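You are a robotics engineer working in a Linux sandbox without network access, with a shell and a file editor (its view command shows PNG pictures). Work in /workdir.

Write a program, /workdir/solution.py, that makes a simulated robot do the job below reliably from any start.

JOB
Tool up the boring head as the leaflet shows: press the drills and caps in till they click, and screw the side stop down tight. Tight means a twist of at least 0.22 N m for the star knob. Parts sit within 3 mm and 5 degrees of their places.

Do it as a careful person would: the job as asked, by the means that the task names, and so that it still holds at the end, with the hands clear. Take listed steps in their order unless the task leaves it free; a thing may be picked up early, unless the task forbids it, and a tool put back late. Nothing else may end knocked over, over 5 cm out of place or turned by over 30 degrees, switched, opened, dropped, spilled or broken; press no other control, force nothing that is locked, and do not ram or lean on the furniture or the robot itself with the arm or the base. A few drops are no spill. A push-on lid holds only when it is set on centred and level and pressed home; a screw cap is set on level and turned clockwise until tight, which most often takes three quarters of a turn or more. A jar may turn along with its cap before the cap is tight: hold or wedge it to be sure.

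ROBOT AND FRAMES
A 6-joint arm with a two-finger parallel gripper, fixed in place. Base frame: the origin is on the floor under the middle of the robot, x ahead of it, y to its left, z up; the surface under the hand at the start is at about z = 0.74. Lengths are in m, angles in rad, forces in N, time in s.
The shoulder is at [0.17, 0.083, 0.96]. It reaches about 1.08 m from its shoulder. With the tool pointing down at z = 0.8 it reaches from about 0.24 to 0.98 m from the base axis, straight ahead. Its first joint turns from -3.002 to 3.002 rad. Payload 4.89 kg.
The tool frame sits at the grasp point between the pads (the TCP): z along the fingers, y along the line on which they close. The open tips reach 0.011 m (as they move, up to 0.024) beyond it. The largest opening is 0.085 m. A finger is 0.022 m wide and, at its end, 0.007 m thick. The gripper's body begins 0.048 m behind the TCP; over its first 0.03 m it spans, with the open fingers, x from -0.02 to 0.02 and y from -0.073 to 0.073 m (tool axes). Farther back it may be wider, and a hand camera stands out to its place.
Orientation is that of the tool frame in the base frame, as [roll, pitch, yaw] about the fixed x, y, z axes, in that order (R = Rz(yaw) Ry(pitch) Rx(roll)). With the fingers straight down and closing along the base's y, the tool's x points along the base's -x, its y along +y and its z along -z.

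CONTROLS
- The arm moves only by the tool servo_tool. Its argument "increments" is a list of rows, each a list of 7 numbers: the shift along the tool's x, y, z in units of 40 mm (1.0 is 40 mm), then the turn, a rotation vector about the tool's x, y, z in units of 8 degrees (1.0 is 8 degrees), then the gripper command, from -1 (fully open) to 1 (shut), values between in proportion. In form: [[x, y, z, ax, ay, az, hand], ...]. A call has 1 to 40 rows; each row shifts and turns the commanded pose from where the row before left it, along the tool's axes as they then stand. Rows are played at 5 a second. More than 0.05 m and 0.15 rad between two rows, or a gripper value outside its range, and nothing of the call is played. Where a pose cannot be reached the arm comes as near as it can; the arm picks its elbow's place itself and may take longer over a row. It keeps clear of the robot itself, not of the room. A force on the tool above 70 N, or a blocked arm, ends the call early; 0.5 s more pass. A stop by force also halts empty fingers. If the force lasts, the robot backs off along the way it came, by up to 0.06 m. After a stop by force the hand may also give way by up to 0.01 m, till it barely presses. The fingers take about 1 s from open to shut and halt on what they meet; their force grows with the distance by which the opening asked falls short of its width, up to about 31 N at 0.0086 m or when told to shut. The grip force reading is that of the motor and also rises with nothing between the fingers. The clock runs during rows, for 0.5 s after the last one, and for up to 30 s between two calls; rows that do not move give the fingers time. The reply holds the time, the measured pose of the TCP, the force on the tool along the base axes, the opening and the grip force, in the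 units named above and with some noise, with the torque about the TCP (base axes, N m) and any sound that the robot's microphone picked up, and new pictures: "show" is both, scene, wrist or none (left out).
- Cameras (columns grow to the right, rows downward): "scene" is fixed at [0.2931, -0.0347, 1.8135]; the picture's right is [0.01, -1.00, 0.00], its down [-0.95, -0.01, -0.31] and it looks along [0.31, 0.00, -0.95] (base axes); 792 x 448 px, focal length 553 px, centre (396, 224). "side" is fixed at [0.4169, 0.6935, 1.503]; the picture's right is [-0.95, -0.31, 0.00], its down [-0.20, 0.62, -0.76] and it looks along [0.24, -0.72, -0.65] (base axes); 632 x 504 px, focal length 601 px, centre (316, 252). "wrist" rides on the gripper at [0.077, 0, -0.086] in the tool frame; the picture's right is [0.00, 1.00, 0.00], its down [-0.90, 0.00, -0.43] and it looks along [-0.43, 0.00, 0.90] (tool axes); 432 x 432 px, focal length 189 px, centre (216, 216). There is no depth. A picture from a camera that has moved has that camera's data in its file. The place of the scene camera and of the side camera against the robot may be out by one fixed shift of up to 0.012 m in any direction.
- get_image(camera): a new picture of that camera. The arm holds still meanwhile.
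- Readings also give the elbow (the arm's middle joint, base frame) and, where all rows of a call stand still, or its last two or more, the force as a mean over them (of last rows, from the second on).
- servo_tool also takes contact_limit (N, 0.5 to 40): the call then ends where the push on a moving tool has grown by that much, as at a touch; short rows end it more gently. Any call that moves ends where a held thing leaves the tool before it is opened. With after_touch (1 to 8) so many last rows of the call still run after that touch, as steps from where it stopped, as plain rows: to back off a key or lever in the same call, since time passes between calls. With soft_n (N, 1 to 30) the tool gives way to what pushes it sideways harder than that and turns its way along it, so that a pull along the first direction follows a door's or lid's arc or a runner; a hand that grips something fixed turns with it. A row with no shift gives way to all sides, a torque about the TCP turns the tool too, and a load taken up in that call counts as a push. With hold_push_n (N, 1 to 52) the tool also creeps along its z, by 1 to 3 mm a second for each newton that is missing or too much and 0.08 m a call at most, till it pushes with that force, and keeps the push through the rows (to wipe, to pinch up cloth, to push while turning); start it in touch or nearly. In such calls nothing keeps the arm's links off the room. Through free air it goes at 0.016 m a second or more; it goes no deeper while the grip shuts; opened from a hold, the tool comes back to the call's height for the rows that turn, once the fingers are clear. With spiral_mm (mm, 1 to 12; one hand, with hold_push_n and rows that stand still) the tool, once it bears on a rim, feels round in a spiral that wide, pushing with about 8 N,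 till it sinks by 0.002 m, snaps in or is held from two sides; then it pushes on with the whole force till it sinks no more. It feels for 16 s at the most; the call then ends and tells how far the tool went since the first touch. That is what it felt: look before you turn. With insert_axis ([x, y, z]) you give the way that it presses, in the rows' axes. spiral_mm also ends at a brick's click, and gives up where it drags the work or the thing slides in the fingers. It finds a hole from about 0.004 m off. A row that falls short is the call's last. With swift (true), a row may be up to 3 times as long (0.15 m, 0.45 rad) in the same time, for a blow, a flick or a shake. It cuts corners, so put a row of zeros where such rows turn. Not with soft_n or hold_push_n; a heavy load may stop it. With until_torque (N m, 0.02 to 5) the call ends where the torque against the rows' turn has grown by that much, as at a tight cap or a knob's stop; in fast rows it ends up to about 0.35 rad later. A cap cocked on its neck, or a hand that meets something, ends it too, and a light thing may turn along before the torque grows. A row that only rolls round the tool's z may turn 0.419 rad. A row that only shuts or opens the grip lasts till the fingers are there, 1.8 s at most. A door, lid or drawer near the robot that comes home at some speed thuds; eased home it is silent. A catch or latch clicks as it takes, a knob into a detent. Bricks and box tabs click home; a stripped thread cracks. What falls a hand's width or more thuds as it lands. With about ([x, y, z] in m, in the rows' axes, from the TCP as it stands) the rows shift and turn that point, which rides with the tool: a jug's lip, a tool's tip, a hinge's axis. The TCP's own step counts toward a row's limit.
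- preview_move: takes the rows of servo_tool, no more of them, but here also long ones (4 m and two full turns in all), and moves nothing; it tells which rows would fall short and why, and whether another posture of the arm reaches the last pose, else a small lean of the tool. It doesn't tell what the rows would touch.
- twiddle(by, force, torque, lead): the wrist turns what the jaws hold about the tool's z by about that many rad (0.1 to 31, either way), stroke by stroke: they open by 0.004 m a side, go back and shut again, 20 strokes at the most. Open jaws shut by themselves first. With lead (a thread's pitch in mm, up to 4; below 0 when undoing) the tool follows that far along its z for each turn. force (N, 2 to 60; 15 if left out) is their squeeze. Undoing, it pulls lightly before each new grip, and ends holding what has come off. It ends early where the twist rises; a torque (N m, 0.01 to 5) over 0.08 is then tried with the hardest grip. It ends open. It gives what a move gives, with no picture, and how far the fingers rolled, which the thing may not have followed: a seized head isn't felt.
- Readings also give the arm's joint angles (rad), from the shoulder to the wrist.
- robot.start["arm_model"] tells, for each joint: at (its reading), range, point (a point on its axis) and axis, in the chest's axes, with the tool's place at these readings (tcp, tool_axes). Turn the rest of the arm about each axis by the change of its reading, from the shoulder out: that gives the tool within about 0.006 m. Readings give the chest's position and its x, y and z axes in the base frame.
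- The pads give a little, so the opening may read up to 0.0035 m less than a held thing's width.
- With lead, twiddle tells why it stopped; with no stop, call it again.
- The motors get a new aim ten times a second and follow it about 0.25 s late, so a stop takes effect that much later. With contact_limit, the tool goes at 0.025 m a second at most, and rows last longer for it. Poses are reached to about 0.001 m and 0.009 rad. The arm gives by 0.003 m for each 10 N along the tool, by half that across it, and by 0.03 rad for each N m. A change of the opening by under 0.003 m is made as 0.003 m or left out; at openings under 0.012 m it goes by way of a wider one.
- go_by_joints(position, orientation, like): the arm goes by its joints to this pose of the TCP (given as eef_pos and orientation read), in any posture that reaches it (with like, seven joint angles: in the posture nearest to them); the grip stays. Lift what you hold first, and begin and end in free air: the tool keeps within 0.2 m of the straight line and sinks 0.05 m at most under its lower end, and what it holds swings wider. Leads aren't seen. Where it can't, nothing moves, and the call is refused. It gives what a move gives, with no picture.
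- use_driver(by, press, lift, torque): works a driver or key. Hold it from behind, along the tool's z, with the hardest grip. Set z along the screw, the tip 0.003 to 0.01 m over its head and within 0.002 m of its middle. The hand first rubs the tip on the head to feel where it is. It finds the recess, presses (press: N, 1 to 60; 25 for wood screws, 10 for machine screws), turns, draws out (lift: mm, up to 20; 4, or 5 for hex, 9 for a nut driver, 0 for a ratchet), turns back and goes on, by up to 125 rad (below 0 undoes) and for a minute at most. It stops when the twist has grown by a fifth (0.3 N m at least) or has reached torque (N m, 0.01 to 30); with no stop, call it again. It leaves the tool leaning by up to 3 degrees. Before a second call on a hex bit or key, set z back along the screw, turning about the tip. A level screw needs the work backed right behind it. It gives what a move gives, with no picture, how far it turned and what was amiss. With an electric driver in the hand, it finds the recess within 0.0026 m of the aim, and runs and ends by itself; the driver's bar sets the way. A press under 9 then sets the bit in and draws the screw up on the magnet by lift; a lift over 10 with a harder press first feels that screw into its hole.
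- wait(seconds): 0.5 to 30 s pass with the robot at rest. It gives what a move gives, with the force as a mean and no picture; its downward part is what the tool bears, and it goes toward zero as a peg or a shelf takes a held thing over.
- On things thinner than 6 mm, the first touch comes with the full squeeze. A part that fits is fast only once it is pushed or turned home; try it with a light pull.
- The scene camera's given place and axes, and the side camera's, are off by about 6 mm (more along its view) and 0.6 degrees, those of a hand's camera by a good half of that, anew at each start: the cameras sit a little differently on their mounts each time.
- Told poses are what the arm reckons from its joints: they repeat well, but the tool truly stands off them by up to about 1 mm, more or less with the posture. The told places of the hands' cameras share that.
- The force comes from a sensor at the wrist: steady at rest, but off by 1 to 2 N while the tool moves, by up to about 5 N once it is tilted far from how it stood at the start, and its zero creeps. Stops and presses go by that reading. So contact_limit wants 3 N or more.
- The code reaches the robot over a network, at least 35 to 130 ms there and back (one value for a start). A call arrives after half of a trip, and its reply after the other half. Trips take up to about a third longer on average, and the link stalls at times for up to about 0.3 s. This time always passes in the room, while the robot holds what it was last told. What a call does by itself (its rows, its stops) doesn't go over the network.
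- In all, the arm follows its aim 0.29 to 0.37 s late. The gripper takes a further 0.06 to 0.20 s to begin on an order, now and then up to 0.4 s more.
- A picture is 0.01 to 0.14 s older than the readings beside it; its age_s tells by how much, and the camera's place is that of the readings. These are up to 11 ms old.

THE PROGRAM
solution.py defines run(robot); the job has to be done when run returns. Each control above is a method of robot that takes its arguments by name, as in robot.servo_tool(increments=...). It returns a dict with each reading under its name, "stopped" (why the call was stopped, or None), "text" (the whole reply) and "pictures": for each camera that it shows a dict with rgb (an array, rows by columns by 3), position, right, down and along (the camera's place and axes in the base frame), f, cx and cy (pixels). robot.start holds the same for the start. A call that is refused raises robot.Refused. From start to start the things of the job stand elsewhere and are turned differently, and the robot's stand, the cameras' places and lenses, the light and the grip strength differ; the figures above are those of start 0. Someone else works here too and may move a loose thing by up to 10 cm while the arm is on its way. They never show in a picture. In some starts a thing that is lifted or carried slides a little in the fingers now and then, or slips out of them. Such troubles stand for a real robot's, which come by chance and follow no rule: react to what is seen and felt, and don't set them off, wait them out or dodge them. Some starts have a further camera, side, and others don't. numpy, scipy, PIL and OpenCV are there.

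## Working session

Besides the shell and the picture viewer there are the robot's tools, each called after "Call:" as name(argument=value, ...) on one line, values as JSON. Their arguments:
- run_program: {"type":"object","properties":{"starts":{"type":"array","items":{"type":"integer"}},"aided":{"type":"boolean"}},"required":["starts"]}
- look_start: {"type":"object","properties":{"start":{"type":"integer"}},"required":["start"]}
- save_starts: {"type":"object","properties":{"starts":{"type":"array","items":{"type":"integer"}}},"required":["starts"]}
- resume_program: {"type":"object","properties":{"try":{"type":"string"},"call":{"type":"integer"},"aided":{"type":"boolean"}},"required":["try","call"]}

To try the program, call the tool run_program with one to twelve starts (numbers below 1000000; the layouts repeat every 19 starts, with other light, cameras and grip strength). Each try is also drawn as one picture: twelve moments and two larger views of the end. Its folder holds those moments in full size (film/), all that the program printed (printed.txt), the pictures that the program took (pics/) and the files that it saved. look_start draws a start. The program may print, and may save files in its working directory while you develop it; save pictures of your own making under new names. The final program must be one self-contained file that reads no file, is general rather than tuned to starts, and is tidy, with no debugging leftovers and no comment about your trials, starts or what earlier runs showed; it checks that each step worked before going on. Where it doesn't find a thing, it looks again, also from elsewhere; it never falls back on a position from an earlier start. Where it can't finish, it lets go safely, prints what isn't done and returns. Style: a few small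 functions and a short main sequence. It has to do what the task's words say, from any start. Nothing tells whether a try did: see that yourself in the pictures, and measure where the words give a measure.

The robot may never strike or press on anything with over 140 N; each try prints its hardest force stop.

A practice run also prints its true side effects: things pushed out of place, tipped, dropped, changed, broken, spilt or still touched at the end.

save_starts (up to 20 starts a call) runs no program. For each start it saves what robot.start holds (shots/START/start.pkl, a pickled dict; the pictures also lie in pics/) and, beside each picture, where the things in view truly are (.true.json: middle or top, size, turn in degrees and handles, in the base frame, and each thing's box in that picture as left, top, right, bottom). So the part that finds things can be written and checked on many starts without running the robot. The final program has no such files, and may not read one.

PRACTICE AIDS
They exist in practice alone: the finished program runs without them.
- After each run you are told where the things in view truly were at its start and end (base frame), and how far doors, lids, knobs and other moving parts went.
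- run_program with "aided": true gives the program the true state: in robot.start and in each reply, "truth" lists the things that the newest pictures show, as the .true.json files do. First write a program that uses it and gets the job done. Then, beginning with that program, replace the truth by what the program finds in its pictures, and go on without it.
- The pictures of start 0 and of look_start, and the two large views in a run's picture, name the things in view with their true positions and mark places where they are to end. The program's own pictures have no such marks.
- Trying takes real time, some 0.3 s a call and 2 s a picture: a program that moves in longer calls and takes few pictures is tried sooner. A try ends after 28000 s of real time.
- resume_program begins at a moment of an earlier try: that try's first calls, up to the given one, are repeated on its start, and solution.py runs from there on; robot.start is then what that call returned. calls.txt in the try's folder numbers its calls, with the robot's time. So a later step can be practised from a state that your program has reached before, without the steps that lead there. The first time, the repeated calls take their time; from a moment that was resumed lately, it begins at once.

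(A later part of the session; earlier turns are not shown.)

```bash
cd /workdir && cat src/g_survey* src/f_cell*
```

```text
# ---------------------------------------------------------------- the survey

def fit_card(cell, card, poses, pictures, step):
    """Gives a card the best fitting pose near one of these, and returns how well it fits.
    Only what is seen against the work area counts, since walls and floor may pass for paper."""
    def rating(one):
        return one[0] - distance(one[1][:3, 3], np.mean(poses, 0)[:3, 3])
    views = [(picture, evidence * cell.within(picture.ground(np.indices(picture.shape[::-1]).T, TABLE)))
             for picture, evidence in masked(pictures, card.paint, cell.others(card))]
    score, card.pose = max((fit(card, pose, views, step) for pose in poses), key=rating)
    return score


def find_cards(cell, picture):
    """Finds the two cards that stand behind the head, one on either side."""
    pairs = []
    for sides in ((1, -1), (-1, 1)):
        cell.things[1:], scores = [], []
        for (name, shape), side in zip(CARDS.items(), sides):
            poses = [cell.head.pose @ shift(x, side * y) for x, y in product((0.2, 0.3), (0.19, 0.3))]
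            scores.append(fit_card(cell, cell.add(Thing(name, shape, "paper")), poses, [picture], 0.03))
        pairs.append((scores, cell.things[1:]))
    scores, cell.things[1:] = max(pairs, key=lambda pair: sum(pair[0]))
    if min(scores) < 0.5:
        raise Trouble("the cards are not to be seen")


def find_head(cell):
    """Finds the head and the cards, and calibrates both cameras on the head. Returns a picture of the bench."""
    for overview in chain(cell.scene_views(), cell.bench_views()):
        rough = spot_head(overview)
        if rough is None:
            continue
        try:
            cell.head.pose = rough
            find_cards(cell, overview)
            views = ((0, 0, 15), (0.04, 75, 15), (0, 0, 45), (-0.06, -75, 15), (-0.08, 0, 25))
            pictures = [cell.look(apply(rough, [0, y, CHUCK_TOP]), yaw_of(rough) + swing * DEG, slant * DEG, 0.15)
                        for y, swing, slant in views]
            near = next((pose for pose in map(spot_head, pictures) if pose is not None), rough)
            cell.head.pose, cell.hand_fix = calibrate(pictures, near)
        except Trouble:
            continue
        correction = cell.head.pose @ inverse(rough)
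        for item in [overview] + cell.things[1:]:
            item.pose = correction @ item.pose
        return overview
    raise Trouble("the head was not found")


def sightings(cell, thing, picture, near=None):
    """The poses in which a picture shows a thing: (rating, pose). Nearness to a place may count too."""
    def far(place):
        return 0 if near is None else distance(place, near)

    def possible(place):
        return cell.within(place) and distance(place, cell.arm.shoulder) < REACH and far(place) < 0.14
    return [(score - thing.doubt(pose) - far(thing.middle(pose)), pose)
            for score, pose in search(thing, picture, cell.others(thing), possible) if score + thing.leeway() > 0.6]


def sight(cell, thing, picture, near=None):
    """The poses in which a picture shows a thing, best first."""
    return [pose for _, pose in sorted(sightings(cell, thing, picture, near), key=first, reverse=True)]


def seek(cell, thing, pictures=()):
    """Looks for a thing whose place isn't known: in these pictures, else all over the bench till it shows clearly."""
    thing.pose = None
    found = [one for picture in pictures for one in sightings(cell, thing, picture)]
    for picture in () if found else cell.bench_views():
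        found += [one for one in sightings(cell, thing, picture) if thing.doubt(one[1]) < 0.25]
        if any(rating > 0.75 for rating, _ in found):
            break
    if not found:
        raise Trouble(f"the {thing.name} was not found")
    thing.pose = max(found, key=first)[1]


def survey_rack(cell, rack):
    """Measures a rack. Returns the pictures that show it."""
    pictures = [cell.look(rack.middle() + 0.02 * UP, yaw_of(cell.head.pose) + swing, 35 * DEG, 0.19)
                for swing in (0.45, -0.45)]
    for step in (0.004, 0.001):
        drills = [Thing("drill", drill(0.015), None, rack.pose @ shift(*slot - SHANK * UP), ROUND) for slot in SLOTS]
        score, rack.pose = fit(rack, rack.pose, masked(pictures, rack.paint, cell.others(rack) + drills), step)
    if score < 0.6:
        raise Trouble("a rack is not where it seemed to be")
    return pictures


def bit_likeness(bit, slot, pictures):
    """How well the colour and the measured width of what stands in a slot suit a drill's bit."""
    offsets, widths = np.linspace(-0.011, 0.011, 89), []
    for picture in pictures:
        across = np.cross(UP, picture.pose[:3, 3] - slot[:3, 3])
        axis = apply(slot, np.outer(np.linspace(0.052, 0.072, 21), UP))
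        rows = axis[:, None] + np.outer(offsets, across / np.linalg.norm(across))
        rows = rows[~picture.sample(picture.hidden, rows, outside=1).any(1)]
        slopes = np.diff(picture.sample(np.exp(picture.light + picture.blue), rows), axis=1)
        widths.extend(offsets[44 + slopes[:, 44:].argmax(1)] - offsets[slopes[:, :44].argmin(1)])
    if len(widths) < 8:
        raise Trouble("a slot of the racks is hidden")
    return shows(pictures, bit, slot) - 0.5 * abs(np.log(np.median(widths) / (0.9 * np.ptp(bit.shape[0][:, 0]))))


def survey_drills(cell, racks):
    """Tells which drill stands in which slot of the racks."""
    drills = [make_drill(*kind) for kind in product(SIZES, ("black", "orange"))]
    pictures = [survey_rack(cell, rack) for rack in racks]
    scores = np.zeros((len(drills), len(racks), len(SLOTS)))
    for d, r, s in np.ndindex(scores.shape):
        scores[d, r, s] = bit_likeness(drills[d].bit, racks[r].pose @ shift(*SLOTS[s] - SHANK * UP), pictures[r])
    for rack, shown, empty in zip(racks, pictures, scores.max(0).argmin(1)):
        rack.pose = shift(*hole_offset(shown, apply(rack.pose, SLOTS[empty]), 0.0053)[1]) @ rack.pose
    cell.slots = [rack.pose @ shift(*slot - SHANK * UP) for rack in racks for slot in SLOTS]
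    for one, slot in zip(drills, linear_sum_assignment(-scores.reshape(len(drills), -1))[1]):
        one.pose, one.seated = cell.slots[slot], True
    return [cell.add(one) for one in drills]


def record_head(cell):
    """Keeps pictures of the bare head from four sides."""
    cell.references = []
    for y, swing, slant in ((0.03, -50, 30), (-0.03, 0, 45), (-0.03, 0, 0), (-0.09, 50, 30)):
        target = apply(cell.head.pose, [0, y, CHUCK_TOP])
        picture = cell.look(target, yaw_of(cell.head.pose) + swing * DEG, slant * DEG, 0.2)
        picture.hidden |= outline(picture, cell.parts.values())
        cell.references.append((cell.arm.aim, picture))


def survey(cell):
    """Finds everything."""
    pictures = [find_head(cell), cell.look(apply(cell.head.pose, [0.05, 0, 0.12]), yaw_of(cell.head.pose), 0.3, 0.36)]
    for card in cell.things[1:]:
        fit_card(cell, card, [card.pose], pictures, 0.015)
    racks, loose = [Thing("rack", RACK, "brown") for _ in range(2)], make_loose_parts()
    for rack in racks:
        seek(cell, cell.add(rack), pictures)
    drills = survey_drills(cell, racks)
    for part in loose:
        seek(cell, cell.add(part), pictures)
    cell.parts = {part.name: part for part in drills + loose}
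    record_head(cell)


# ---------------------------------------------------------------- getting about and looking

SLIDE = 0.04


class Cell:
    """The arm, its cameras and what is known of the things round it."""

    def __init__(self, robot):
        self.robot, self.arm, self.things, self.hand_fix = robot, Arm(robot), [], np.eye(4)
        scene = Picture(robot.start["pictures"]["scene"])
        self.head = self.add(Thing("head", HEAD, "paper", spot_head(scene)))
        self.middle = scene.ground(scene.centre, TABLE) if self.head.pose is None else self.head.pose[:3, 3]
        self.slots, self.parts, self.references = [], {}, []
        self.held = self.in_hand = self.width = self.goal = None

    def add(self, thing):
        self.things.append(thing)
        return thing

    def others(self, *but):
        return [thing for thing in self.things if thing.pose is not None and thing not in (*but, self.held)]

    def blocks(self, *but):
        return np.array([[0, 0, 0, 3, 3, 0, TABLE]] + [row for thing in self.others(*but) for row in thing.blocks()])

    def chucks(self):
        """The poses of a drill or cap in each chuck."""
        return [self.head.pose @ shift(*bore - SHANK * UP) for bore in BORES]

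    def vacant(self, seats, part):
        """Those of these slots or chucks that no other part takes up."""
        taken = [other.middle() - 0.027 * UP for other in self.others(part) if other.ways]
        return [seat for seat in seats if all(np.linalg.norm(place - seat[:3, 3]) > 0.025 for place in taken)]

    def load(self):
        """What the hand holds, as spheres in the tool frame."""
        return self.held.spheres(self.in_hand) if self.held else ()

    def picture(self):
        shot = self.robot.get_image(camera="wrist")["pictures"]["wrist"]
        return Picture(shot, self.hand_fix, hand_pieces(self.arm.pose, self.arm.reply["finger_gap"]))

    def far(self, tool):
        return apart(self.arm.aim, tool)[0]

    def low_routes(self, start, goal):
        """Lists of corners that keep what is held just above the bench, in lanes beside the head."""
        def at(pose, x, y, z):
            return shift(*apply(self.head.pose, [x, y, 0])[:2] - pose[:2, 3], z - pose[2, 3]) @ pose
        (x0, y0, _), (x1, y1, _) = apply(inverse(self.head.pose), [start[:3, 3], goal[:3, 3]])
        z0, z1 = start[2, 3], goal[2, 3]
        lanes = [(min(x0, x), y0, min(x1, x)) for x in (-0.11, -0.14, -0.17)]
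        if x0 > 0.05:
            ends = sorted((0.21, 0.27, -0.27, -0.33), key=lambda y: abs(y - y0) + abs(y - y1))
            lanes = [(x0, y0, x0)] + lanes + [(x0, y, min(x1, -0.11)) for y in ends]
        for hop, z, (xa, y, xb) in product((0, 0.03, 0.06), min(z0, z1) + np.arange(4) * 0.015, lanes):
            yield (start, at(start, xa, y0, max(z, z0)), at(start, xa, y0, z), at(start, xa, y, z), at(start, xb, y, z),
                   at(goal, xb, y1, z), at(goal, xb, y1, max(z, z1 + hop)), raised(goal, hop), goal)

    def routes(self, start, goal, free):
        """Lists of corners to try, best first."""
        def drawn_in(pose, pull, height):
            bearing = self.arm.bearing(pose[:3, 3])
            return shift(-pull * np.cos(bearing), -pull * np.sin(bearing), max(height - pose[2, 3], 0)) @ pose

        def ways_out(pose):
            least, most = [-0.3, -0.3, 0.02, -0.6, -0.6], [0.3, 0.3, 0.25, 0.6, 0.6]
            steps = np.random.default_rng(0).uniform(least, most, (300, 5))
            ends = (shift(*pose[:3, 3] + step[:3]) @ turn(*step[3:]) @ shift(*-pose[:3, 3]) @ pose for step in steps)
            return sorted((end for end in ends if free(pose, end)), key=lambda end: end[2, 3])[:25]
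        if self.held and distance(start[:3, 3], goal[:3, 3]) > 0.05:
            yield from self.low_routes(start, goal)
        for rise, pull in sorted(product(np.arange(6) * 0.035, np.arange(2 if self.held else 4) * 0.07), key=sum):
            yield start, *(drawn_in(pose, pull, min(start[2, 3], goal[2, 3]) + rise) for pose in (start, goal)), goal
        for a, b in product(ways_out(start), ways_out(goal)):
            yield start, a, b, goal

    def way(self, goal, tries=None):
        """A path to the goal that keeps clear of everything, or None."""
        arm, blocks, load = self.arm, self.blocks(), self.load()
        gap = self.width if self.held else arm.gap
        ends = [(end, arm.room(end, gap, blocks, load)) for end in (arm.aim, goal)]

        def margin(pose):
            return min([0.015] + [room - 0.002 for end, room in ends if apart(pose, end)[0] < 0.06])

        def free(a, b):
            return all(arm.room(pose, gap, blocks, load) > margin(pose) for pose in arm.between(a, b, 0.015))
        for corners in islice(self.routes(arm.aim, goal, free), tries if ends[1][1] > 0 else 0):
            legs = [leg for leg in zip(corners, corners[1:]) if sum(apart(*leg)) > 1e-4]
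            if all(free(*leg) for leg in legs):
                step = 0.02 if self.held else 0.04
                return [pose for leg in legs for pose in arm.between(*leg, step) + [leg[1]]] or [goal]
        return None

    def travel(self, goal):
        """Goes to a pose. A held part may slide down in the fingers, so it feels its way down and over things."""
        def risky(step):
            start, end = step
            return self.held and (end[2, 3] < start[2, 3] - 0.001
                                  or clearance(self.held.spheres(raised(end @ self.in_hand, -SLIDE)), things) < 0.02)
        path, things = self.way(goal), self.blocks()[1:]
        if not path:
            raise Trouble("there is no free way")
        for feel, steps in groupby(zip([self.arm.aim] + path, path), risky):
            stopped = self.arm.play([pose for _, pose in steps], **({"contact_limit": 12} if feel else {}))
            if stopped:
                raise Trouble(stopped.split(": ", 1)[-1].split(";")[0])
            self.check_hold()

    def check_hold(self):
        if self.held and abs(self.arm.reply["finger_gap"] - self.width) > 0.0025:
            raise Trouble(f"the {self.held.name} has slipped")

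    def look(self, target, heading, slant, distance):
        """A picture of the target, from as near to the wished view as the hand can get."""
        blocks = self.blocks()
        views = grid((-180, 165, 24), (-45, 45, 10), (-25, 55, 9), (0, 0.09, 4)) * [DEG, DEG, DEG, 1]
        towards_fingers = np.round((views[:, 2] - views[:, 1]) / DEG)
        views = views[(towards_fingers > -10) & (towards_fingers < (40 if self.arm.gap == OPEN else 30))]
        costs = np.abs(views - [0, 0, slant, 0]) @ [0.5, 0.7, 3, 8]
        for swing, lean, tilt, more in views[np.argsort(costs)]:
            ray, tool = hand(heading + swing, tilt)[:3, 2], hand(heading + swing, lean)
            tool[:3, 3] = target - (distance + more) * ray - (tool @ CAMERA)[:3, 3]
            sight = np.column_stack([target - np.outer(np.linspace(0.04, distance, 8), ray), np.full(8, 0.005)])
            if self.arm.room(tool, self.arm.gap, blocks, self.load()) > 0.02 and clearance(sight, blocks) > 0:
                if self.way(tool, 24):
                    self.travel(tool)
                    return self.picture()
        raise Trouble("there is no room to look from")

    def station(self, swing, radius):
        """A pose high above everything, swung aside from the middle of the work."""
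        bearing = self.arm.bearing(self.middle) + swing
        return flat(*self.arm.shoulder[:2], bearing, TABLE + 0.34) @ shift(radius) @ hand(0)

    def scene_views(self):
        """The fixed camera's pictures with the arm out of its way, to one side and to the other."""
        for tool in sorted((self.station(swing, 0.55) for swing in (0.8, -0.8)), key=self.far):
            self.travel(tool)
            yield Picture(self.robot.get_image(camera="scene")["pictures"]["scene"])

    def bench_views(self):
        """The hand's pictures of the whole bench, the nearest first."""
        self.arm.gap = OPEN
        for tool in sorted((self.station(*place) for place in grid((-0.6, 0.6, 5), (0.5, 0.82, 3))), key=self.far):
            if self.way(tool, 24):
                self.travel(tool)
                yield self.picture()

    def head_views(self):
        """Takes the survey's pictures of the head anew, so that they show what has changed on it."""
        pictures, self.arm.gap = [], OPEN
        for tool, earlier in self.references:
            if self.way(tool):
                self.travel(tool)
                pictures.append(self.picture())
                pictures[-1].compare(earlier, TABLE + DECK)
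        return pictures

    def within(self, places):
        """Whether places belong to the work area round the head."""
        return (np.abs(apply(inverse(self.head.pose), places)[..., :2] - [0, -0.03]) < [0.45, 0.65]).all(-1)
```

```bash
cd /workdir && cat t_survey.py; cat dbg.py; ls v/survey | head -80; cat survey_only.py; cat dev.py
```

```text
# survey results against the truth, from the logs
from dbg import *
import glob
for f in sorted(glob.glob(f'v/survey/{sys.argv[1]}*.pkl')):
    L=pickle.load(open(f,'rb')); l=L[14]; T={}
    for x in L[:15]:
        for t in x[9] or []: T.setdefault(t['name'],[]).append(t)
    out=[]
    for th in things(l)[1:]:
        tr=T.get('blanking cap' if th.name[-3:]=='cap' else th.name)
        if not tr: continue
        t=min(tr,key=lambda t:distance(t['centre'],th.middle())); d=distance(t['centre'],th.middle())
        if th.paint=='paper': out.append(f"{th.name[:4]} {d*1e3:.0f}/{wrap((t['yaw']+90)*DEG-yaw_of(th.pose)):.2f}")
        elif d>(0.002 if th.bit else 0.012): out.append(f"{th.name} {d*1e3:.0f}")
    print(f[9:-4],'; '.join(out))
from vis import *
import pickle, mont, sys
np.set_printoptions(precision=4, suppress=True, linewidth=200)
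def load(run):
    return {l[0]:l for l in pickle.load(open(f'runs/{run}/log.pkl','rb'))}
def pic(l):
    n,cam,shot,tool,gap,hf,sf,held,things,truth=l
    return Picture(shot,hf,hand_pieces(tool,gap)) if cam=='wrist' else Picture(shot,sf)
def mk(name,pose=None):
    if 'drill' in name: t=make_drill(*name.split()[:2])
    else: t={'head':Thing(name,HEAD,'paper'),'junk':Thing(name,[cylinder(.001,0,.001)],'paper'),'leaflet':Thing(name,tent(.193,.42,.265),'paper'),'set-up card':Thing(name,tent(.143,.36,.179),'paper'),'rack':Thing(name,RACK,'brown'),**{t.name:t for t in make_loose_parts()}}[name]
    t.pose=pose; return t
def things(l):
    out=[mk(n,p) for n,p in l[8] if p is not None]
    if l[7]:
        for t in out:
            if t.name==l[7][0]: t.pose=l[3]@l[7][1]
    return out
def panel(l,name,half=0.05,size=300,pose=None):
    p=pic(l); th=next(t for t in things(l) if t.name==name) if pose is None else mk(name,pose)
    cam,aff=p.window(np.array([th.middle()]),half,size)
    w=lambda a,f=cv2.INTER_CUBIC: cv2.warpAffine(a,aff,(size,size),flags=f|cv2.WARP_INVERSE_MAP)
    im=cv2.convertScaleAbs(w(l[2]['rgb'][:,:,::-1].copy()),alpha=1.3)
    ev=cv2.cvtColor(((w(masked([p],th.paint)[0][1],cv2.INTER_LINEAR)+1)*127).astype(np.uint8),cv2.COLOR_GRAY2BGR)
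    for pc in th.pieces():
        c,_=cv2.findContours(cam.cover([pc]),cv2.RETR_LIST,cv2.CHAIN_APPROX_NONE); cv2.drawContours(ev,c,-1,(0,0,255),1)
    return [im,ev]
if __name__=='__main__':
    L=load(sys.argv[1]); ims=[];lab=[]
    for a in sys.argv[2:]:
        n,name=a.split(':'); ims+=panel(L[int(n)],name); lab+=[n,name]
    mont.mont(ims,'v/a.png',6,1.0,lab)
022_start51.pkl
022_start54.pkl
022_start55.pkl
023_start114.pkl
023_start115.pkl
023_start116.pkl
023_start117.pkl
023_start118.pkl
023_start127.pkl
023_start128.pkl
023_start129.pkl
023_start130.pkl
023_start131.pkl
023_start132.pkl
024_start133.pkl
024_start134.pkl
024_start138.pkl
024_start139.pkl
024_start140.pkl
024_start141.pkl
024_start142.pkl
024_start143.pkl
024_start144.pkl
025_start133.pkl
025_start143.pkl
025_start145.pkl
025_start146.pkl
025_start147.pkl
025_start149.pkl
025_start150.pkl
025_start151.pkl
025_start153.pkl
025_start154.pkl
031_start146.pkl
031_start148.pkl
031_start150.pkl
031_start151.pkl
031_start152.pkl
031_start155.pkl
031_start156.pkl
031_start157.pkl
031_start159.pkl
031_start160.pkl
031_start161.pkl
032_start158.pkl
032_start203.pkl
032_start240.pkl
032_start241.pkl
032_start263.pkl
032_start279.pkl
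032_start281.pkl
032_start295.pkl
033_start158.pkl
033_start162.pkl
033_start163.pkl
033_start164.pkl
033_start165.pkl
033_start166.pkl
033_start167.pkl
033_start168.pkl
033_start169.pkl
033_start203.pkl
033_start279.pkl
033_start281.pkl

LEAFLET = []


# ================= dev logging =================
import time as _time, pickle as _pickle, traceback as _tb
np.set_printoptions(precision=4, suppress=True, linewidth=200)
_S = {"cell": None, "log": []}
def _mm(v): return np.round(np.asarray(v) * 1e3, 1).tolist()
def _truth(reply, cell):
    if not cell or not cell.held or "truth" not in reply: return ""
    part = cell.held; tool = measured(reply) if "eef_pos" in reply else cell.arm.pose
    want = part.middle(tool @ cell.in_hand)
    T = [t for t in reply["truth"] if t["name"].split()[-2:] == part.name.split()[-2:] and t["name"][:5] == part.name[:5] or (part.name[-3:] == "cap" == t["name"][-3:])]
    if not T: return " T:none"
    t = min(T, key=lambda t: np.linalg.norm(t["centre"] - want))
    return f" T:inhand err tool{_mm((t['centre'] - want) @ tool[:3, :3])} tilt {t['tilt']} yaw {t['yaw']}"
class _Spy:
    def __init__(self, robot): self._r = robot; self.start = robot.start; self.Refused = robot.Refused; self.n = 0
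    def __getattr__(self, name):
        f = getattr(self._r, name)
        def call(**k):
            self.n += 1; cell = _S["cell"]
            r = f(**k); o = {a: b for a, b in k.items() if a not in ("increments", "insert_axis")}
            if name == "get_image":
                _S["log"].append((self.n, k["camera"], r["pictures"][k["camera"]], cell.arm.pose, cell.arm.reply["finger_gap"], cell.hand_fix, np.eye(4), cell.held and (cell.held.name, cell.in_hand), [(t.name, t.pose) for t in cell.things], r.get("truth")))
                print(f"  {self.n} pic {k['camera']}{_truth(r, cell)}")
            else:
                e = inverse(cell.arm.aim) @ measured(r)
                print(f"  {self.n} {name[:5]} n={len(k.get('increments', []))} {o or ''} t={r['time']:.0f} p={np.round(r['eef_pos'], 4).tolist()} err={_mm(np.array(r['eef_pos']) - cell.arm.aim[:3, 3])} a={apart(e, np.eye(4))[1]:.3f} gap={r['finger_gap']*1e3:.1f} F={np.round(r['wrist_force']).astype(int).tolist()} {(r['stopped'] or '').replace('stopped in ','').replace('the force on the tool changed by as much as was asked; the commanded pose now lies on the row','TOUCH').replace(chr(39)+'s line, as far along as the tool got','')} {r.get('heard') or ''}{_truth(r, cell)}")
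                if name != "servo_tool" or "spiral_mm" in k or "out of reach" in r["text"]: print("      TEXT", " | ".join(r["text"].split("\n")[12:])[:400])
            return r
        return call
def _wrap(name):
    f = globals()[name]
    def g(*a, **k):
        t0 = _time.process_time(); nm = next((x.name for x in a if isinstance(x, Thing)), "")
        print(f"> {name} {nm}")
        try: out = f(*a, **k)
        except Trouble as e: print(f"< {name} TROUBLE {e}"); raise
        part = next((x for x in a if isinstance(x, Thing)), None)
        if name == "next_move": print(f"< last={out[1]} leans {lean_of(part.pose @ out[0].grip) / DEG:.0f} {lean_of(out[0].goal @ out[0].grip) / DEG:.0f} width {out[0].width*1e3:.1f} open {out[0].opening*1e3:.1f} goal {out[0].goal[:3, 3]} cpu {_time.process_time() - t0:.1f}")
        elif name in ("locate", "settle", "still_there", "seek", "press", "search_head"): print(f"< {name} {round(float(out), 4) if isinstance(out, (bool, float, np.bool_, np.floating)) else ''} {None if part.pose is None else (part.middle(), round(np.arccos(np.clip(part.pose[2, 2], -1, 1)) / DEG))}")
        elif name == "survey": print("< survey", a[0].head.pose[:3, 3], yaw_of(a[0].head.pose) / DEG, [(t.name, None if t.pose is None else _mm(apply(inverse(a[0].head.pose), t.middle())[:2])) for t in a[0].things])
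        return out
    globals()[name] = g
for _n in [n for n in ("survey", "record_head", "search_head", "locate", "next_move", "still_there", "settle", "take", "feel_in", "let_go", "press", "seek", "bring", "recover", "set_down", "find_fallen", "withdraw") if n in globals()]: _wrap(_n)
_init = Cell.__init__
def _init2(self, robot): _init(self, robot); _S["cell"] = self
Cell.__init__ = _init2
_run = run
def run(robot):
    import io, contextlib, sys
    buf = io.StringIO()
    with contextlib.redirect_stdout(buf):
        try: _run(_Spy(robot))
        except Exception: print("EXC", _tb.format_exc()[-1500:])
    open("dev.txt", "w").write(buf.getvalue())
    print("\n".join(l[:200] for l in buf.getvalue().split("\n") if l and l[0] not in " ><" )[-_S.get("tail", 420):])
    _pickle.dump(_S["log"], open("log.pkl", "wb"))
```

```bash
cd /workdir && cat src/a_base.py src/b_arm.py src/c_pic.py
```

```text
"""Tools up the boring head as its leaflet shows: six drills, two caps, the side stop and its knob.

Poses are 4 x 4 matrices in the base frame. Lengths are in m, angles in rad, forces in N.
"""
from collections import namedtuple
from functools import cache
from itertools import chain, groupby, islice, product
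from operator import itemgetter

import cv2
import numpy as np
from scipy import ndimage
from scipy.optimize import least_squares, linear_sum_assignment, minimize
from scipy.spatial.transform import Rotation

TABLE = 0.74
UP = np.array([0.0, 0.0, 1.0])
DEG = np.pi / 180
first = itemgetter(0)


class Trouble(Exception):
    """A step did not work."""


# ---------------------------------------------------------------- poses

def shift(x=0.0, y=0.0, z=0.0):
    pose = np.eye(4)
    pose[:3, 3] = x, y, z
    return pose


def turn(x=0.0, y=0.0, z=0.0):
    pose = np.eye(4)
    pose[:3, :3] = cv2.Rodrigues(np.array([x, y, z], float))[0]
    return pose


def flat(x, y, yaw, z=TABLE):
    return shift(x, y, z) @ turn(z=yaw)


def inverse(pose):
    return np.linalg.inv(pose)


def apply(pose, points):
    return np.asarray(points, float) @ pose[:3, :3].T + pose[:3, 3]


def yaw_of(pose):
    return np.arctan2(pose[1, 0], pose[0, 0])


def tilt_of(pose):
    return np.arccos(np.clip(pose[..., 2, 2], -1, 1))


def wrap(angle):
    return (angle + np.pi) % (2 * np.pi) - np.pi


def apart(a, b):
    """The distance and the angle between two poses."""
    cosine = (np.trace(a[:3, :3].T @ b[:3, :3]) - 1) / 2
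    return np.linalg.norm(a[:3, 3] - b[:3, 3]), np.arccos(np.clip(cosine, -1, 1))


def distance(a, b):
    """The level distance between two points."""
    return np.linalg.norm((a - b)[:2])


def raised(pose, height):
    return shift(z=height) @ pose


def upright(pose):
    return pose[2, 2] > 0.97


def hand(heading, lean=0.0):
    """The tool pointing down with its camera looking along heading; lean swings the fingers that way."""
    return turn(z=heading) @ turn(y=np.pi - lean)


def grid(*ranges):
    """The points of a box that is given as (from, to, count) for each axis."""
    return np.array(list(product(*(np.linspace(*r) for r in ranges))))


# ---------------------------------------------------------------- the arm and the room it needs

OPEN, REACH = 0.085, 1.15
CAMERA = shift(0.077, 0, -0.086) @ turn(y=-25.4 * DEG) @ turn(z=np.pi / 2)


def tip_reach(gap):
    """How far the fingertips reach beyond the TCP."""
    return np.sqrt(0.0572 ** 2 - (gap / 2 - 0.005) ** 2) - 0.033


@cache
def hand_spheres(gap):
    """Spheres (x, y, z, radius) in the tool frame that fill the hand."""
    tip, inner = tip_reach(gap), gap / 2
    knuckle = np.array([0, inner + 0.025, tip - 0.052])
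    heel = np.array([0, 0.056 + gap * 0.13, -0.066 - gap * 0.27])
    finger = [(grid((-0.011, 0.011, 5), (inner, inner + 0.007, 2), (tip - 0.038, tip, 8)), 0.0),
              (grid((-0.007, 0.007, 4), (inner + 0.013, inner + 0.013, 1), (tip - 0.04, tip - 0.006, 8)), 0.0),
              (grid((-0.007, 0.007, 3), (inner + 0.009, inner + 0.009, 1), (tip - 0.055, tip - 0.045, 2)), 0.007),
              (np.linspace(knuckle, heel, 6) + [0.007, 0, 0], 0.0075),
              (np.linspace(knuckle, heel, 6) - [0.007, 0, 0], 0.0075),
              (grid((-0.012, 0.012, 3), (inner * 0.7 + 0.012, inner * 0.7 + 0.012, 1), (-0.06, -0.045, 2)), 0.008)]
    body = [(grid((-0.009, 0.009, 2), (-0.03, 0.03, 5), (-0.1, -0.064, 3)), 0.014),
            (grid((0, 0, 1), (0, 0, 1), (-0.26, -0.125, 6)), 0.043),
            (grid((-0.04, -0.04, 1), (-0.007, 0.007, 2), (-0.112, -0.096, 2)), 0.018),
            (np.linspace([0.045, 0, -0.118], [0.082, 0, -0.1], 3), 0.02)]
    pieces = finger + [(points * [1, -1, 1], radius) for points, radius in finger] + body
    return np.vstack([np.column_stack([points, np.full(len(points), radius)]) for points, radius in pieces])


def clearance(spheres, blocks):
    """The least distance from spheres to upright blocks: rows of x, y, yaw, half sizes, rounding, top."""
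    x, y, yaw, half_x, half_y, rounding, top = np.float32(blocks).T[:, :, None]
    spheres = np.float32(spheres)
    dx, dy = spheres[:, 0] - x, spheres[:, 1] - y
    u = np.abs(dx * np.cos(yaw) + dy * np.sin(yaw)) - half_x
    v = np.abs(dy * np.cos(yaw) - dx * np.sin(yaw)) - half_y
    side = np.sqrt(np.maximum(u, 0) ** 2 + np.maximum(v, 0) ** 2) + np.minimum(np.maximum(u, v), 0) - rounding
    over = spheres[:, 2] - top
    distance = np.sqrt(np.maximum(side, 0) ** 2 + np.maximum(over, 0) ** 2) + np.minimum(np.maximum(side, over), 0)
    return (distance - spheres[:, 3]).min()


def measured(reply):
    pose = shift(*reply["eef_pos"])
    pose[:3, :3] = Rotation.from_euler("xyz", reply["orientation"]).as_matrix()
    return pose


class Arm:
    """Plays poses as rows, and knows which poses can be reached."""

    def __init__(self, robot):
        self.robot, self.reply = robot, robot.start
        self.aim, self.gap, self.sounds = measured(robot.start), OPEN, []
        model = robot.start["arm_model"]
        points, axis = np.array(model["point"]), np.array(model["axis"][1])
        spans = [b - a - (b - a) @ axis * axis for a, b in zip(points[2:4], points[3:5])]
        self.upper, self.fore = np.linalg.norm(spans, axis=1)
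        self.offset = (points[5] - points[0]) @ axis
        self.shoulder = points[0] + robot.start["chest position"]
        self.wrist, self.length = 0.1, 0.242

    @property
    def pose(self):
        return measured(self.reply)

    def bearing(self, point):
        return np.arctan2(point[1] - self.shoulder[1], point[0] - self.shoulder[0])

    def links(self, pose):
        """Spheres that fill the wrist and forearm at this pose; None if it is out of reach."""
        centre = pose[:3, 3] - self.length * pose[:3, 2]
        radius = np.linalg.norm((centre - self.shoulder)[:2])
        if radius < 0.28:
            return None
        pan = self.bearing(centre) - np.arcsin(self.offset / radius)
        normal = np.array([-np.sin(pan), np.cos(pan), 0])
        back = np.cross(normal, pose[:3, 2])
        if np.linalg.norm(back) < 0.5:
            return None
        back /= np.linalg.norm(back)
        joint = centre + self.wrist * back
        span = joint - self.offset * normal - self.shoulder
        far = np.linalg.norm(span)
        roll = np.arctan2(back @ pose[:3, 1], back @ pose[:3, 0])
        if not 0.26 < far < self.upper + self.fore - 0.008 or abs(roll) > 2.95:
            return None
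        along = (self.upper ** 2 - self.fore ** 2 + far ** 2) / (2 * far)
        elbow = self.shoulder + (along * span + np.sqrt(self.upper ** 2 - along ** 2) * np.cross(span, normal)) / far
        spine = np.vstack([centre - 0.02 * pose[:3, 2], np.linspace(joint, joint - 0.14 * normal, 4),
                           centre + 0.05 * back, np.linspace(self.shoulder + span, elbow, 6)])
        return np.column_stack([spine, np.full(len(spine), 0.065)])

    def room(self, pose, gap, blocks, load=()):
        """The clearance of hand, load and arm at this pose; negative if it can't be taken."""
        links = self.links(pose)
        if links is None:
            return -1.0
        spheres = np.vstack([hand_spheres(round(gap, 3)), np.reshape(load, (-1, 4))])
        spheres[:, :3] = apply(pose, spheres[:, :3])
        return clearance(np.vstack([spheres, links]), blocks)

    def between(self, start, end, step=0.04):
        """Poses on a straight line; the hand spins the way that its last joint allows."""
        def split(pose):
            axis = np.cross(-UP, pose[:3, 2])
            tilt = axis * np.arccos(np.clip(-pose[2, 2], -1, 1)) / max(np.linalg.norm(axis), 1e-9)
            centre = pose[:3, 3] - self.length * pose[:3, 2]
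            pan = self.bearing(centre) - np.arcsin(min(1, self.offset / np.linalg.norm((centre - self.shoulder)[:2])))
            return np.r_[pose[:3, 3], tilt, pan + wrap(yaw_of(turn(*-tilt) @ pose @ inverse(hand(0))) - pan)]
        a, b = split(start), split(end)
        if apart(start, end)[1] < 0.3:
            b[6] = a[6] + wrap(b[6] - a[6])
        count = int(np.ceil(max(np.linalg.norm(b[:3] - a[:3]) / step, np.linalg.norm(b[3:] - a[3:]) / 0.11, 1)))
        return [shift(*v[:3]) @ turn(*v[3:6]) @ hand(v[6]) for v in np.linspace(a, b, count + 1)[1:]]

    def note(self, reply):
        self.reply = reply
        if reply.get("heard"):
            self.sounds.append(reply["heard"])
        return reply["stopped"] or ("out of reach" if "out of reach" in reply["text"] else None)

    def play(self, poses, **options):
        """Runs through the poses. Returns why it was stopped, or None."""
        for index in range(0, len(poses), 40):
            rows = []
            for pose in poses[index:index + 40]:
                step, self.aim = inverse(self.aim) @ pose, pose
                spin = Rotation.from_matrix(step[:3, :3]).as_rotvec()
                rows.append(np.r_[step[:3, 3] / 0.04, spin / (8 * DEG), 1 - 2 * self.gap / OPEN].tolist())
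            stopped = self.note(self.robot.servo_tool(increments=rows, **options))
            if stopped:
                self.aim = self.pose
                return stopped
        return None

    def line(self, end, step=0.04, **options):
        return self.play(self.between(self.aim, end, step), **options)

    def grip(self, gap):
        """Sets the opening and returns what it reads."""
        self.gap = min(gap, OPEN)
        if self.play([self.aim]):
            self.play([self.aim])
        return self.reply["finger_gap"]



# ---------------------------------------------------------------- cameras and pictures

CROSS = cv2.getStructuringElement(cv2.MORPH_CROSS, (3, 3))


class Camera:
    def __init__(self, pose, f, shape, centre):
        self.pose, self.f, self.shape, self.centre = pose, f, shape, centre

    def project(self, points):
        seen = (np.asarray(points) - self.pose[:3, 3]) @ self.pose[:3, :3]
        return self.centre + self.f * seen[..., :2] / np.maximum(seen[..., 2:], 0.01)

    def ground(self, pixels, height):
        """Where the rays through these pixels meet a level plane."""
        pixels = (np.asarray(pixels, float) - self.centre) / self.f
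        rays = np.concatenate([pixels, np.ones_like(pixels[..., :1])], -1) @ self.pose[:3, :3].T
        return self.pose[:3, 3] + rays * (height - self.pose[2, 3]) / np.minimum(rays[..., 2:], -0.01)

    def scale(self, points):
        """Pixels to the metre at these points."""
        return self.f / np.maximum((np.asarray(points) - self.pose[:3, 3]) @ self.pose[:3, 2], 0.01)

    def sample(self, channel, points, outside=0.0):
        pixels = np.moveaxis(self.project(points)[..., ::-1], -1, 0)
        return ndimage.map_coordinates(channel.astype(np.float32), pixels, order=1, cval=outside)

    def cover(self, pieces):
        """The mask of convex pieces, each given by its corner points."""
        mask = np.zeros(self.shape, np.uint8)
        for points in pieces:
            pixels = np.clip(self.project(points), -3000, 3000)
            cv2.fillConvexPoly(mask, cv2.convexHull(np.round(pixels * 16).astype(np.int32)), 1, shift=4)
        return mask

    def window(self, points, margin, size=160):
        """A camera that shows just these points and a margin, and the map from its pixels to this one's."""
        pixels, rim = self.project(points), margin * self.scale(np.mean(points, 0))
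        low, high = pixels.min(0) - rim, pixels.max(0) + rim
        zoom = size / np.sqrt(np.prod(high - low))
        shape = tuple(np.ceil((high - low) * zoom).astype(int)[::-1])
        return (Camera(self.pose, self.f * zoom, shape, (self.centre - low) * zoom),
                np.array([[1 / zoom, 0, low[0]], [0, 1 / zoom, low[1]]]))


def smooth(channel, weight):
    """The weighted mean of a channel round each pixel."""
    return cv2.GaussianBlur(channel * weight, (0, 0), 14) / (cv2.GaussianBlur(weight, (0, 0), 14) + 0.01)


class Picture(Camera):
    """Its channels blue, red and light are logs relative to the bench top."""

    def __init__(self, shot, fix=np.eye(4), hand_pieces=()):
        self.told = shift(*shot["position"])
        self.told[:3, :3] = Rotation.from_matrix(np.array([shot["right"], shot["down"], shot["along"]]).T).as_matrix()
        rgb = cv2.GaussianBlur(np.asarray(shot["rgb"], np.float32), (0, 0), 0.7)
        super().__init__(self.told @ fix, shot["f"], rgb.shape[:2], np.array([shot["cx"], shot["cy"]]) - 0.5)
        self.hidden, self.changes = self.cover(hand_pieces), 0.0
        r, g, b = np.moveaxis(np.log(rgb + 6), -1, 0)
        blue, red, light = b - (r + g) / 2, r - g, (r + g + b) / 3
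        lit = light > np.percentile(light, 85) - 0.6
        counts, edges = np.histogram(blue[lit], 200, (-0.7, 0.3))
        counts = ndimage.gaussian_filter1d(counts.astype(float), 3)
        peaks = (counts >= ndimage.maximum_filter1d(counts, 7)) & (counts > 0.3 * counts.max())
        bench = lit & (np.abs(blue - edges[np.argmax(peaks)]) < 0.03)
        self.blue, self.red, self.light = (c - np.median(c[bench]) for c in (blue, red, light))
        for _ in range(2):
            bench = ((np.abs(self.blue) < 0.035) & (np.abs(self.red) < 0.05) & (self.light > -1.2)).astype(np.float32)
            self.blue -= smooth(self.blue, bench)
        self.shade = self.light - smooth(self.light, bench)

    def compare(self, earlier, height):
        """Notes for each pixel, from -1 to 1, whether it differs from a picture taken earlier at nearly this pose."""
        corners = np.float32(grid((0.3, 0.7, 2), (0.3, 0.7, 2)) * self.shape)
        warp = cv2.getPerspectiveTransform(np.float32(earlier.project(self.ground(corners, height))), corners)
        old, new = (np.dstack([one.blue, one.red, one.light]) for one in (earlier, self))
        old = cv2.warpPerspective(old, warp, self.shape[::-1])
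        noise = np.exp(-np.minimum(np.minimum(old, new)[..., 2:], 0) * [0.3, 0.3, 0]) * [0.05, 0.06, 0.25]
        more = (2 * new - old - cv2.dilate(old, CROSS)) / 2 / noise
        less = (old + cv2.erode(old, CROSS) - 2 * new) / 2 / (noise * [1, 1, 2])
        self.changes = np.clip((np.maximum(more, less).max(2) - 1) * 1.5, -1, 1) * (1 - earlier.hidden)

    def evidence(self, paint):
        """For each pixel, from -1 to 1, whether it shows this paint."""
        yellow = -self.blue - self.red / 2
        tests = {
            "red": lambda: [(self.red - 0.5) / 0.25, (0.25 - yellow) / 0.15],
            "orange": lambda: [(self.red - 0.22) / 0.12, (yellow - 0.13) / 0.1],
            "brown": lambda: [(self.red - 0.1) / 0.06, (0.7 - self.red) / 0.1, (-0.25 - self.shade) / 0.15],
            "black": lambda: [(-0.25 - self.shade) / 0.1, (0.15 - self.red) / 0.1,
                              np.maximum((self.blue - 0.08) / 0.04, (-0.7 - self.shade) / 0.2)],
            "white": lambda: [(self.blue - 0.035) / 0.03, (0.25 - self.blue) / 0.05, (self.shade + 0.45) / 0.15],
            "paper": lambda: [np.maximum((self.blue - 0.035) / 0.03, (-0.8 - self.light) / 0.3)],
            "steel": lambda: [np.maximum((self.blue - 0.045) / 0.03, (-0.8 - self.shade) / 0.2),
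                              (0.05 - self.red) / 0.04],
            "drill": lambda: [cv2.dilate(np.maximum(self.evidence("steel"), self.evidence("orange")), CROSS)]}
        return np.min(tests[paint](), 0).clip(-1, 1).astype(np.float32)

    def blobs(self, mask, height, least, most):
        """The places, at that height, of the patches of a mask whose area in square mm lies between two bounds."""
        _, _, stats, centres = cv2.connectedComponentsWithStats(mask.astype(np.uint8))
        places = self.ground(centres[1:], height)
        areas = stats[1:, 4] * (1000 / self.scale(places)) ** 2
        return places[(areas > least) & (areas < most)]


def hand_pieces(tool, gap):
    """Convex pieces that hold what the hand's camera sees of the hand."""
    tip, inner = tip_reach(gap), gap / 2
    pad = grid((-0.012, 0.012, 2), (inner - 0.001, inner + 0.015, 2), (tip - 0.045, tip + 0.002, 2))
    links = np.vstack([grid((-0.02, 0.02, 2), (inner - 0.001, inner + 0.036, 2), (tip - 0.05, tip - 0.05, 1)),
                       grid((-0.014, 0.014, 2), (inner - 0.001, inner + 0.03, 2), (tip - 0.04, tip - 0.04, 1)),
                       grid((-0.022, 0.022, 2), (0, 0.08, 2), (-0.085, -0.085, 1))])
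    palm = grid((-0.022, 0.022, 2), (-0.045, 0.045, 2), (-0.085, -0.046, 2))
    return [apply(tool, points) for points in (pad, links, pad * [1, -1, 1], links * [1, -1, 1], palm)]
```

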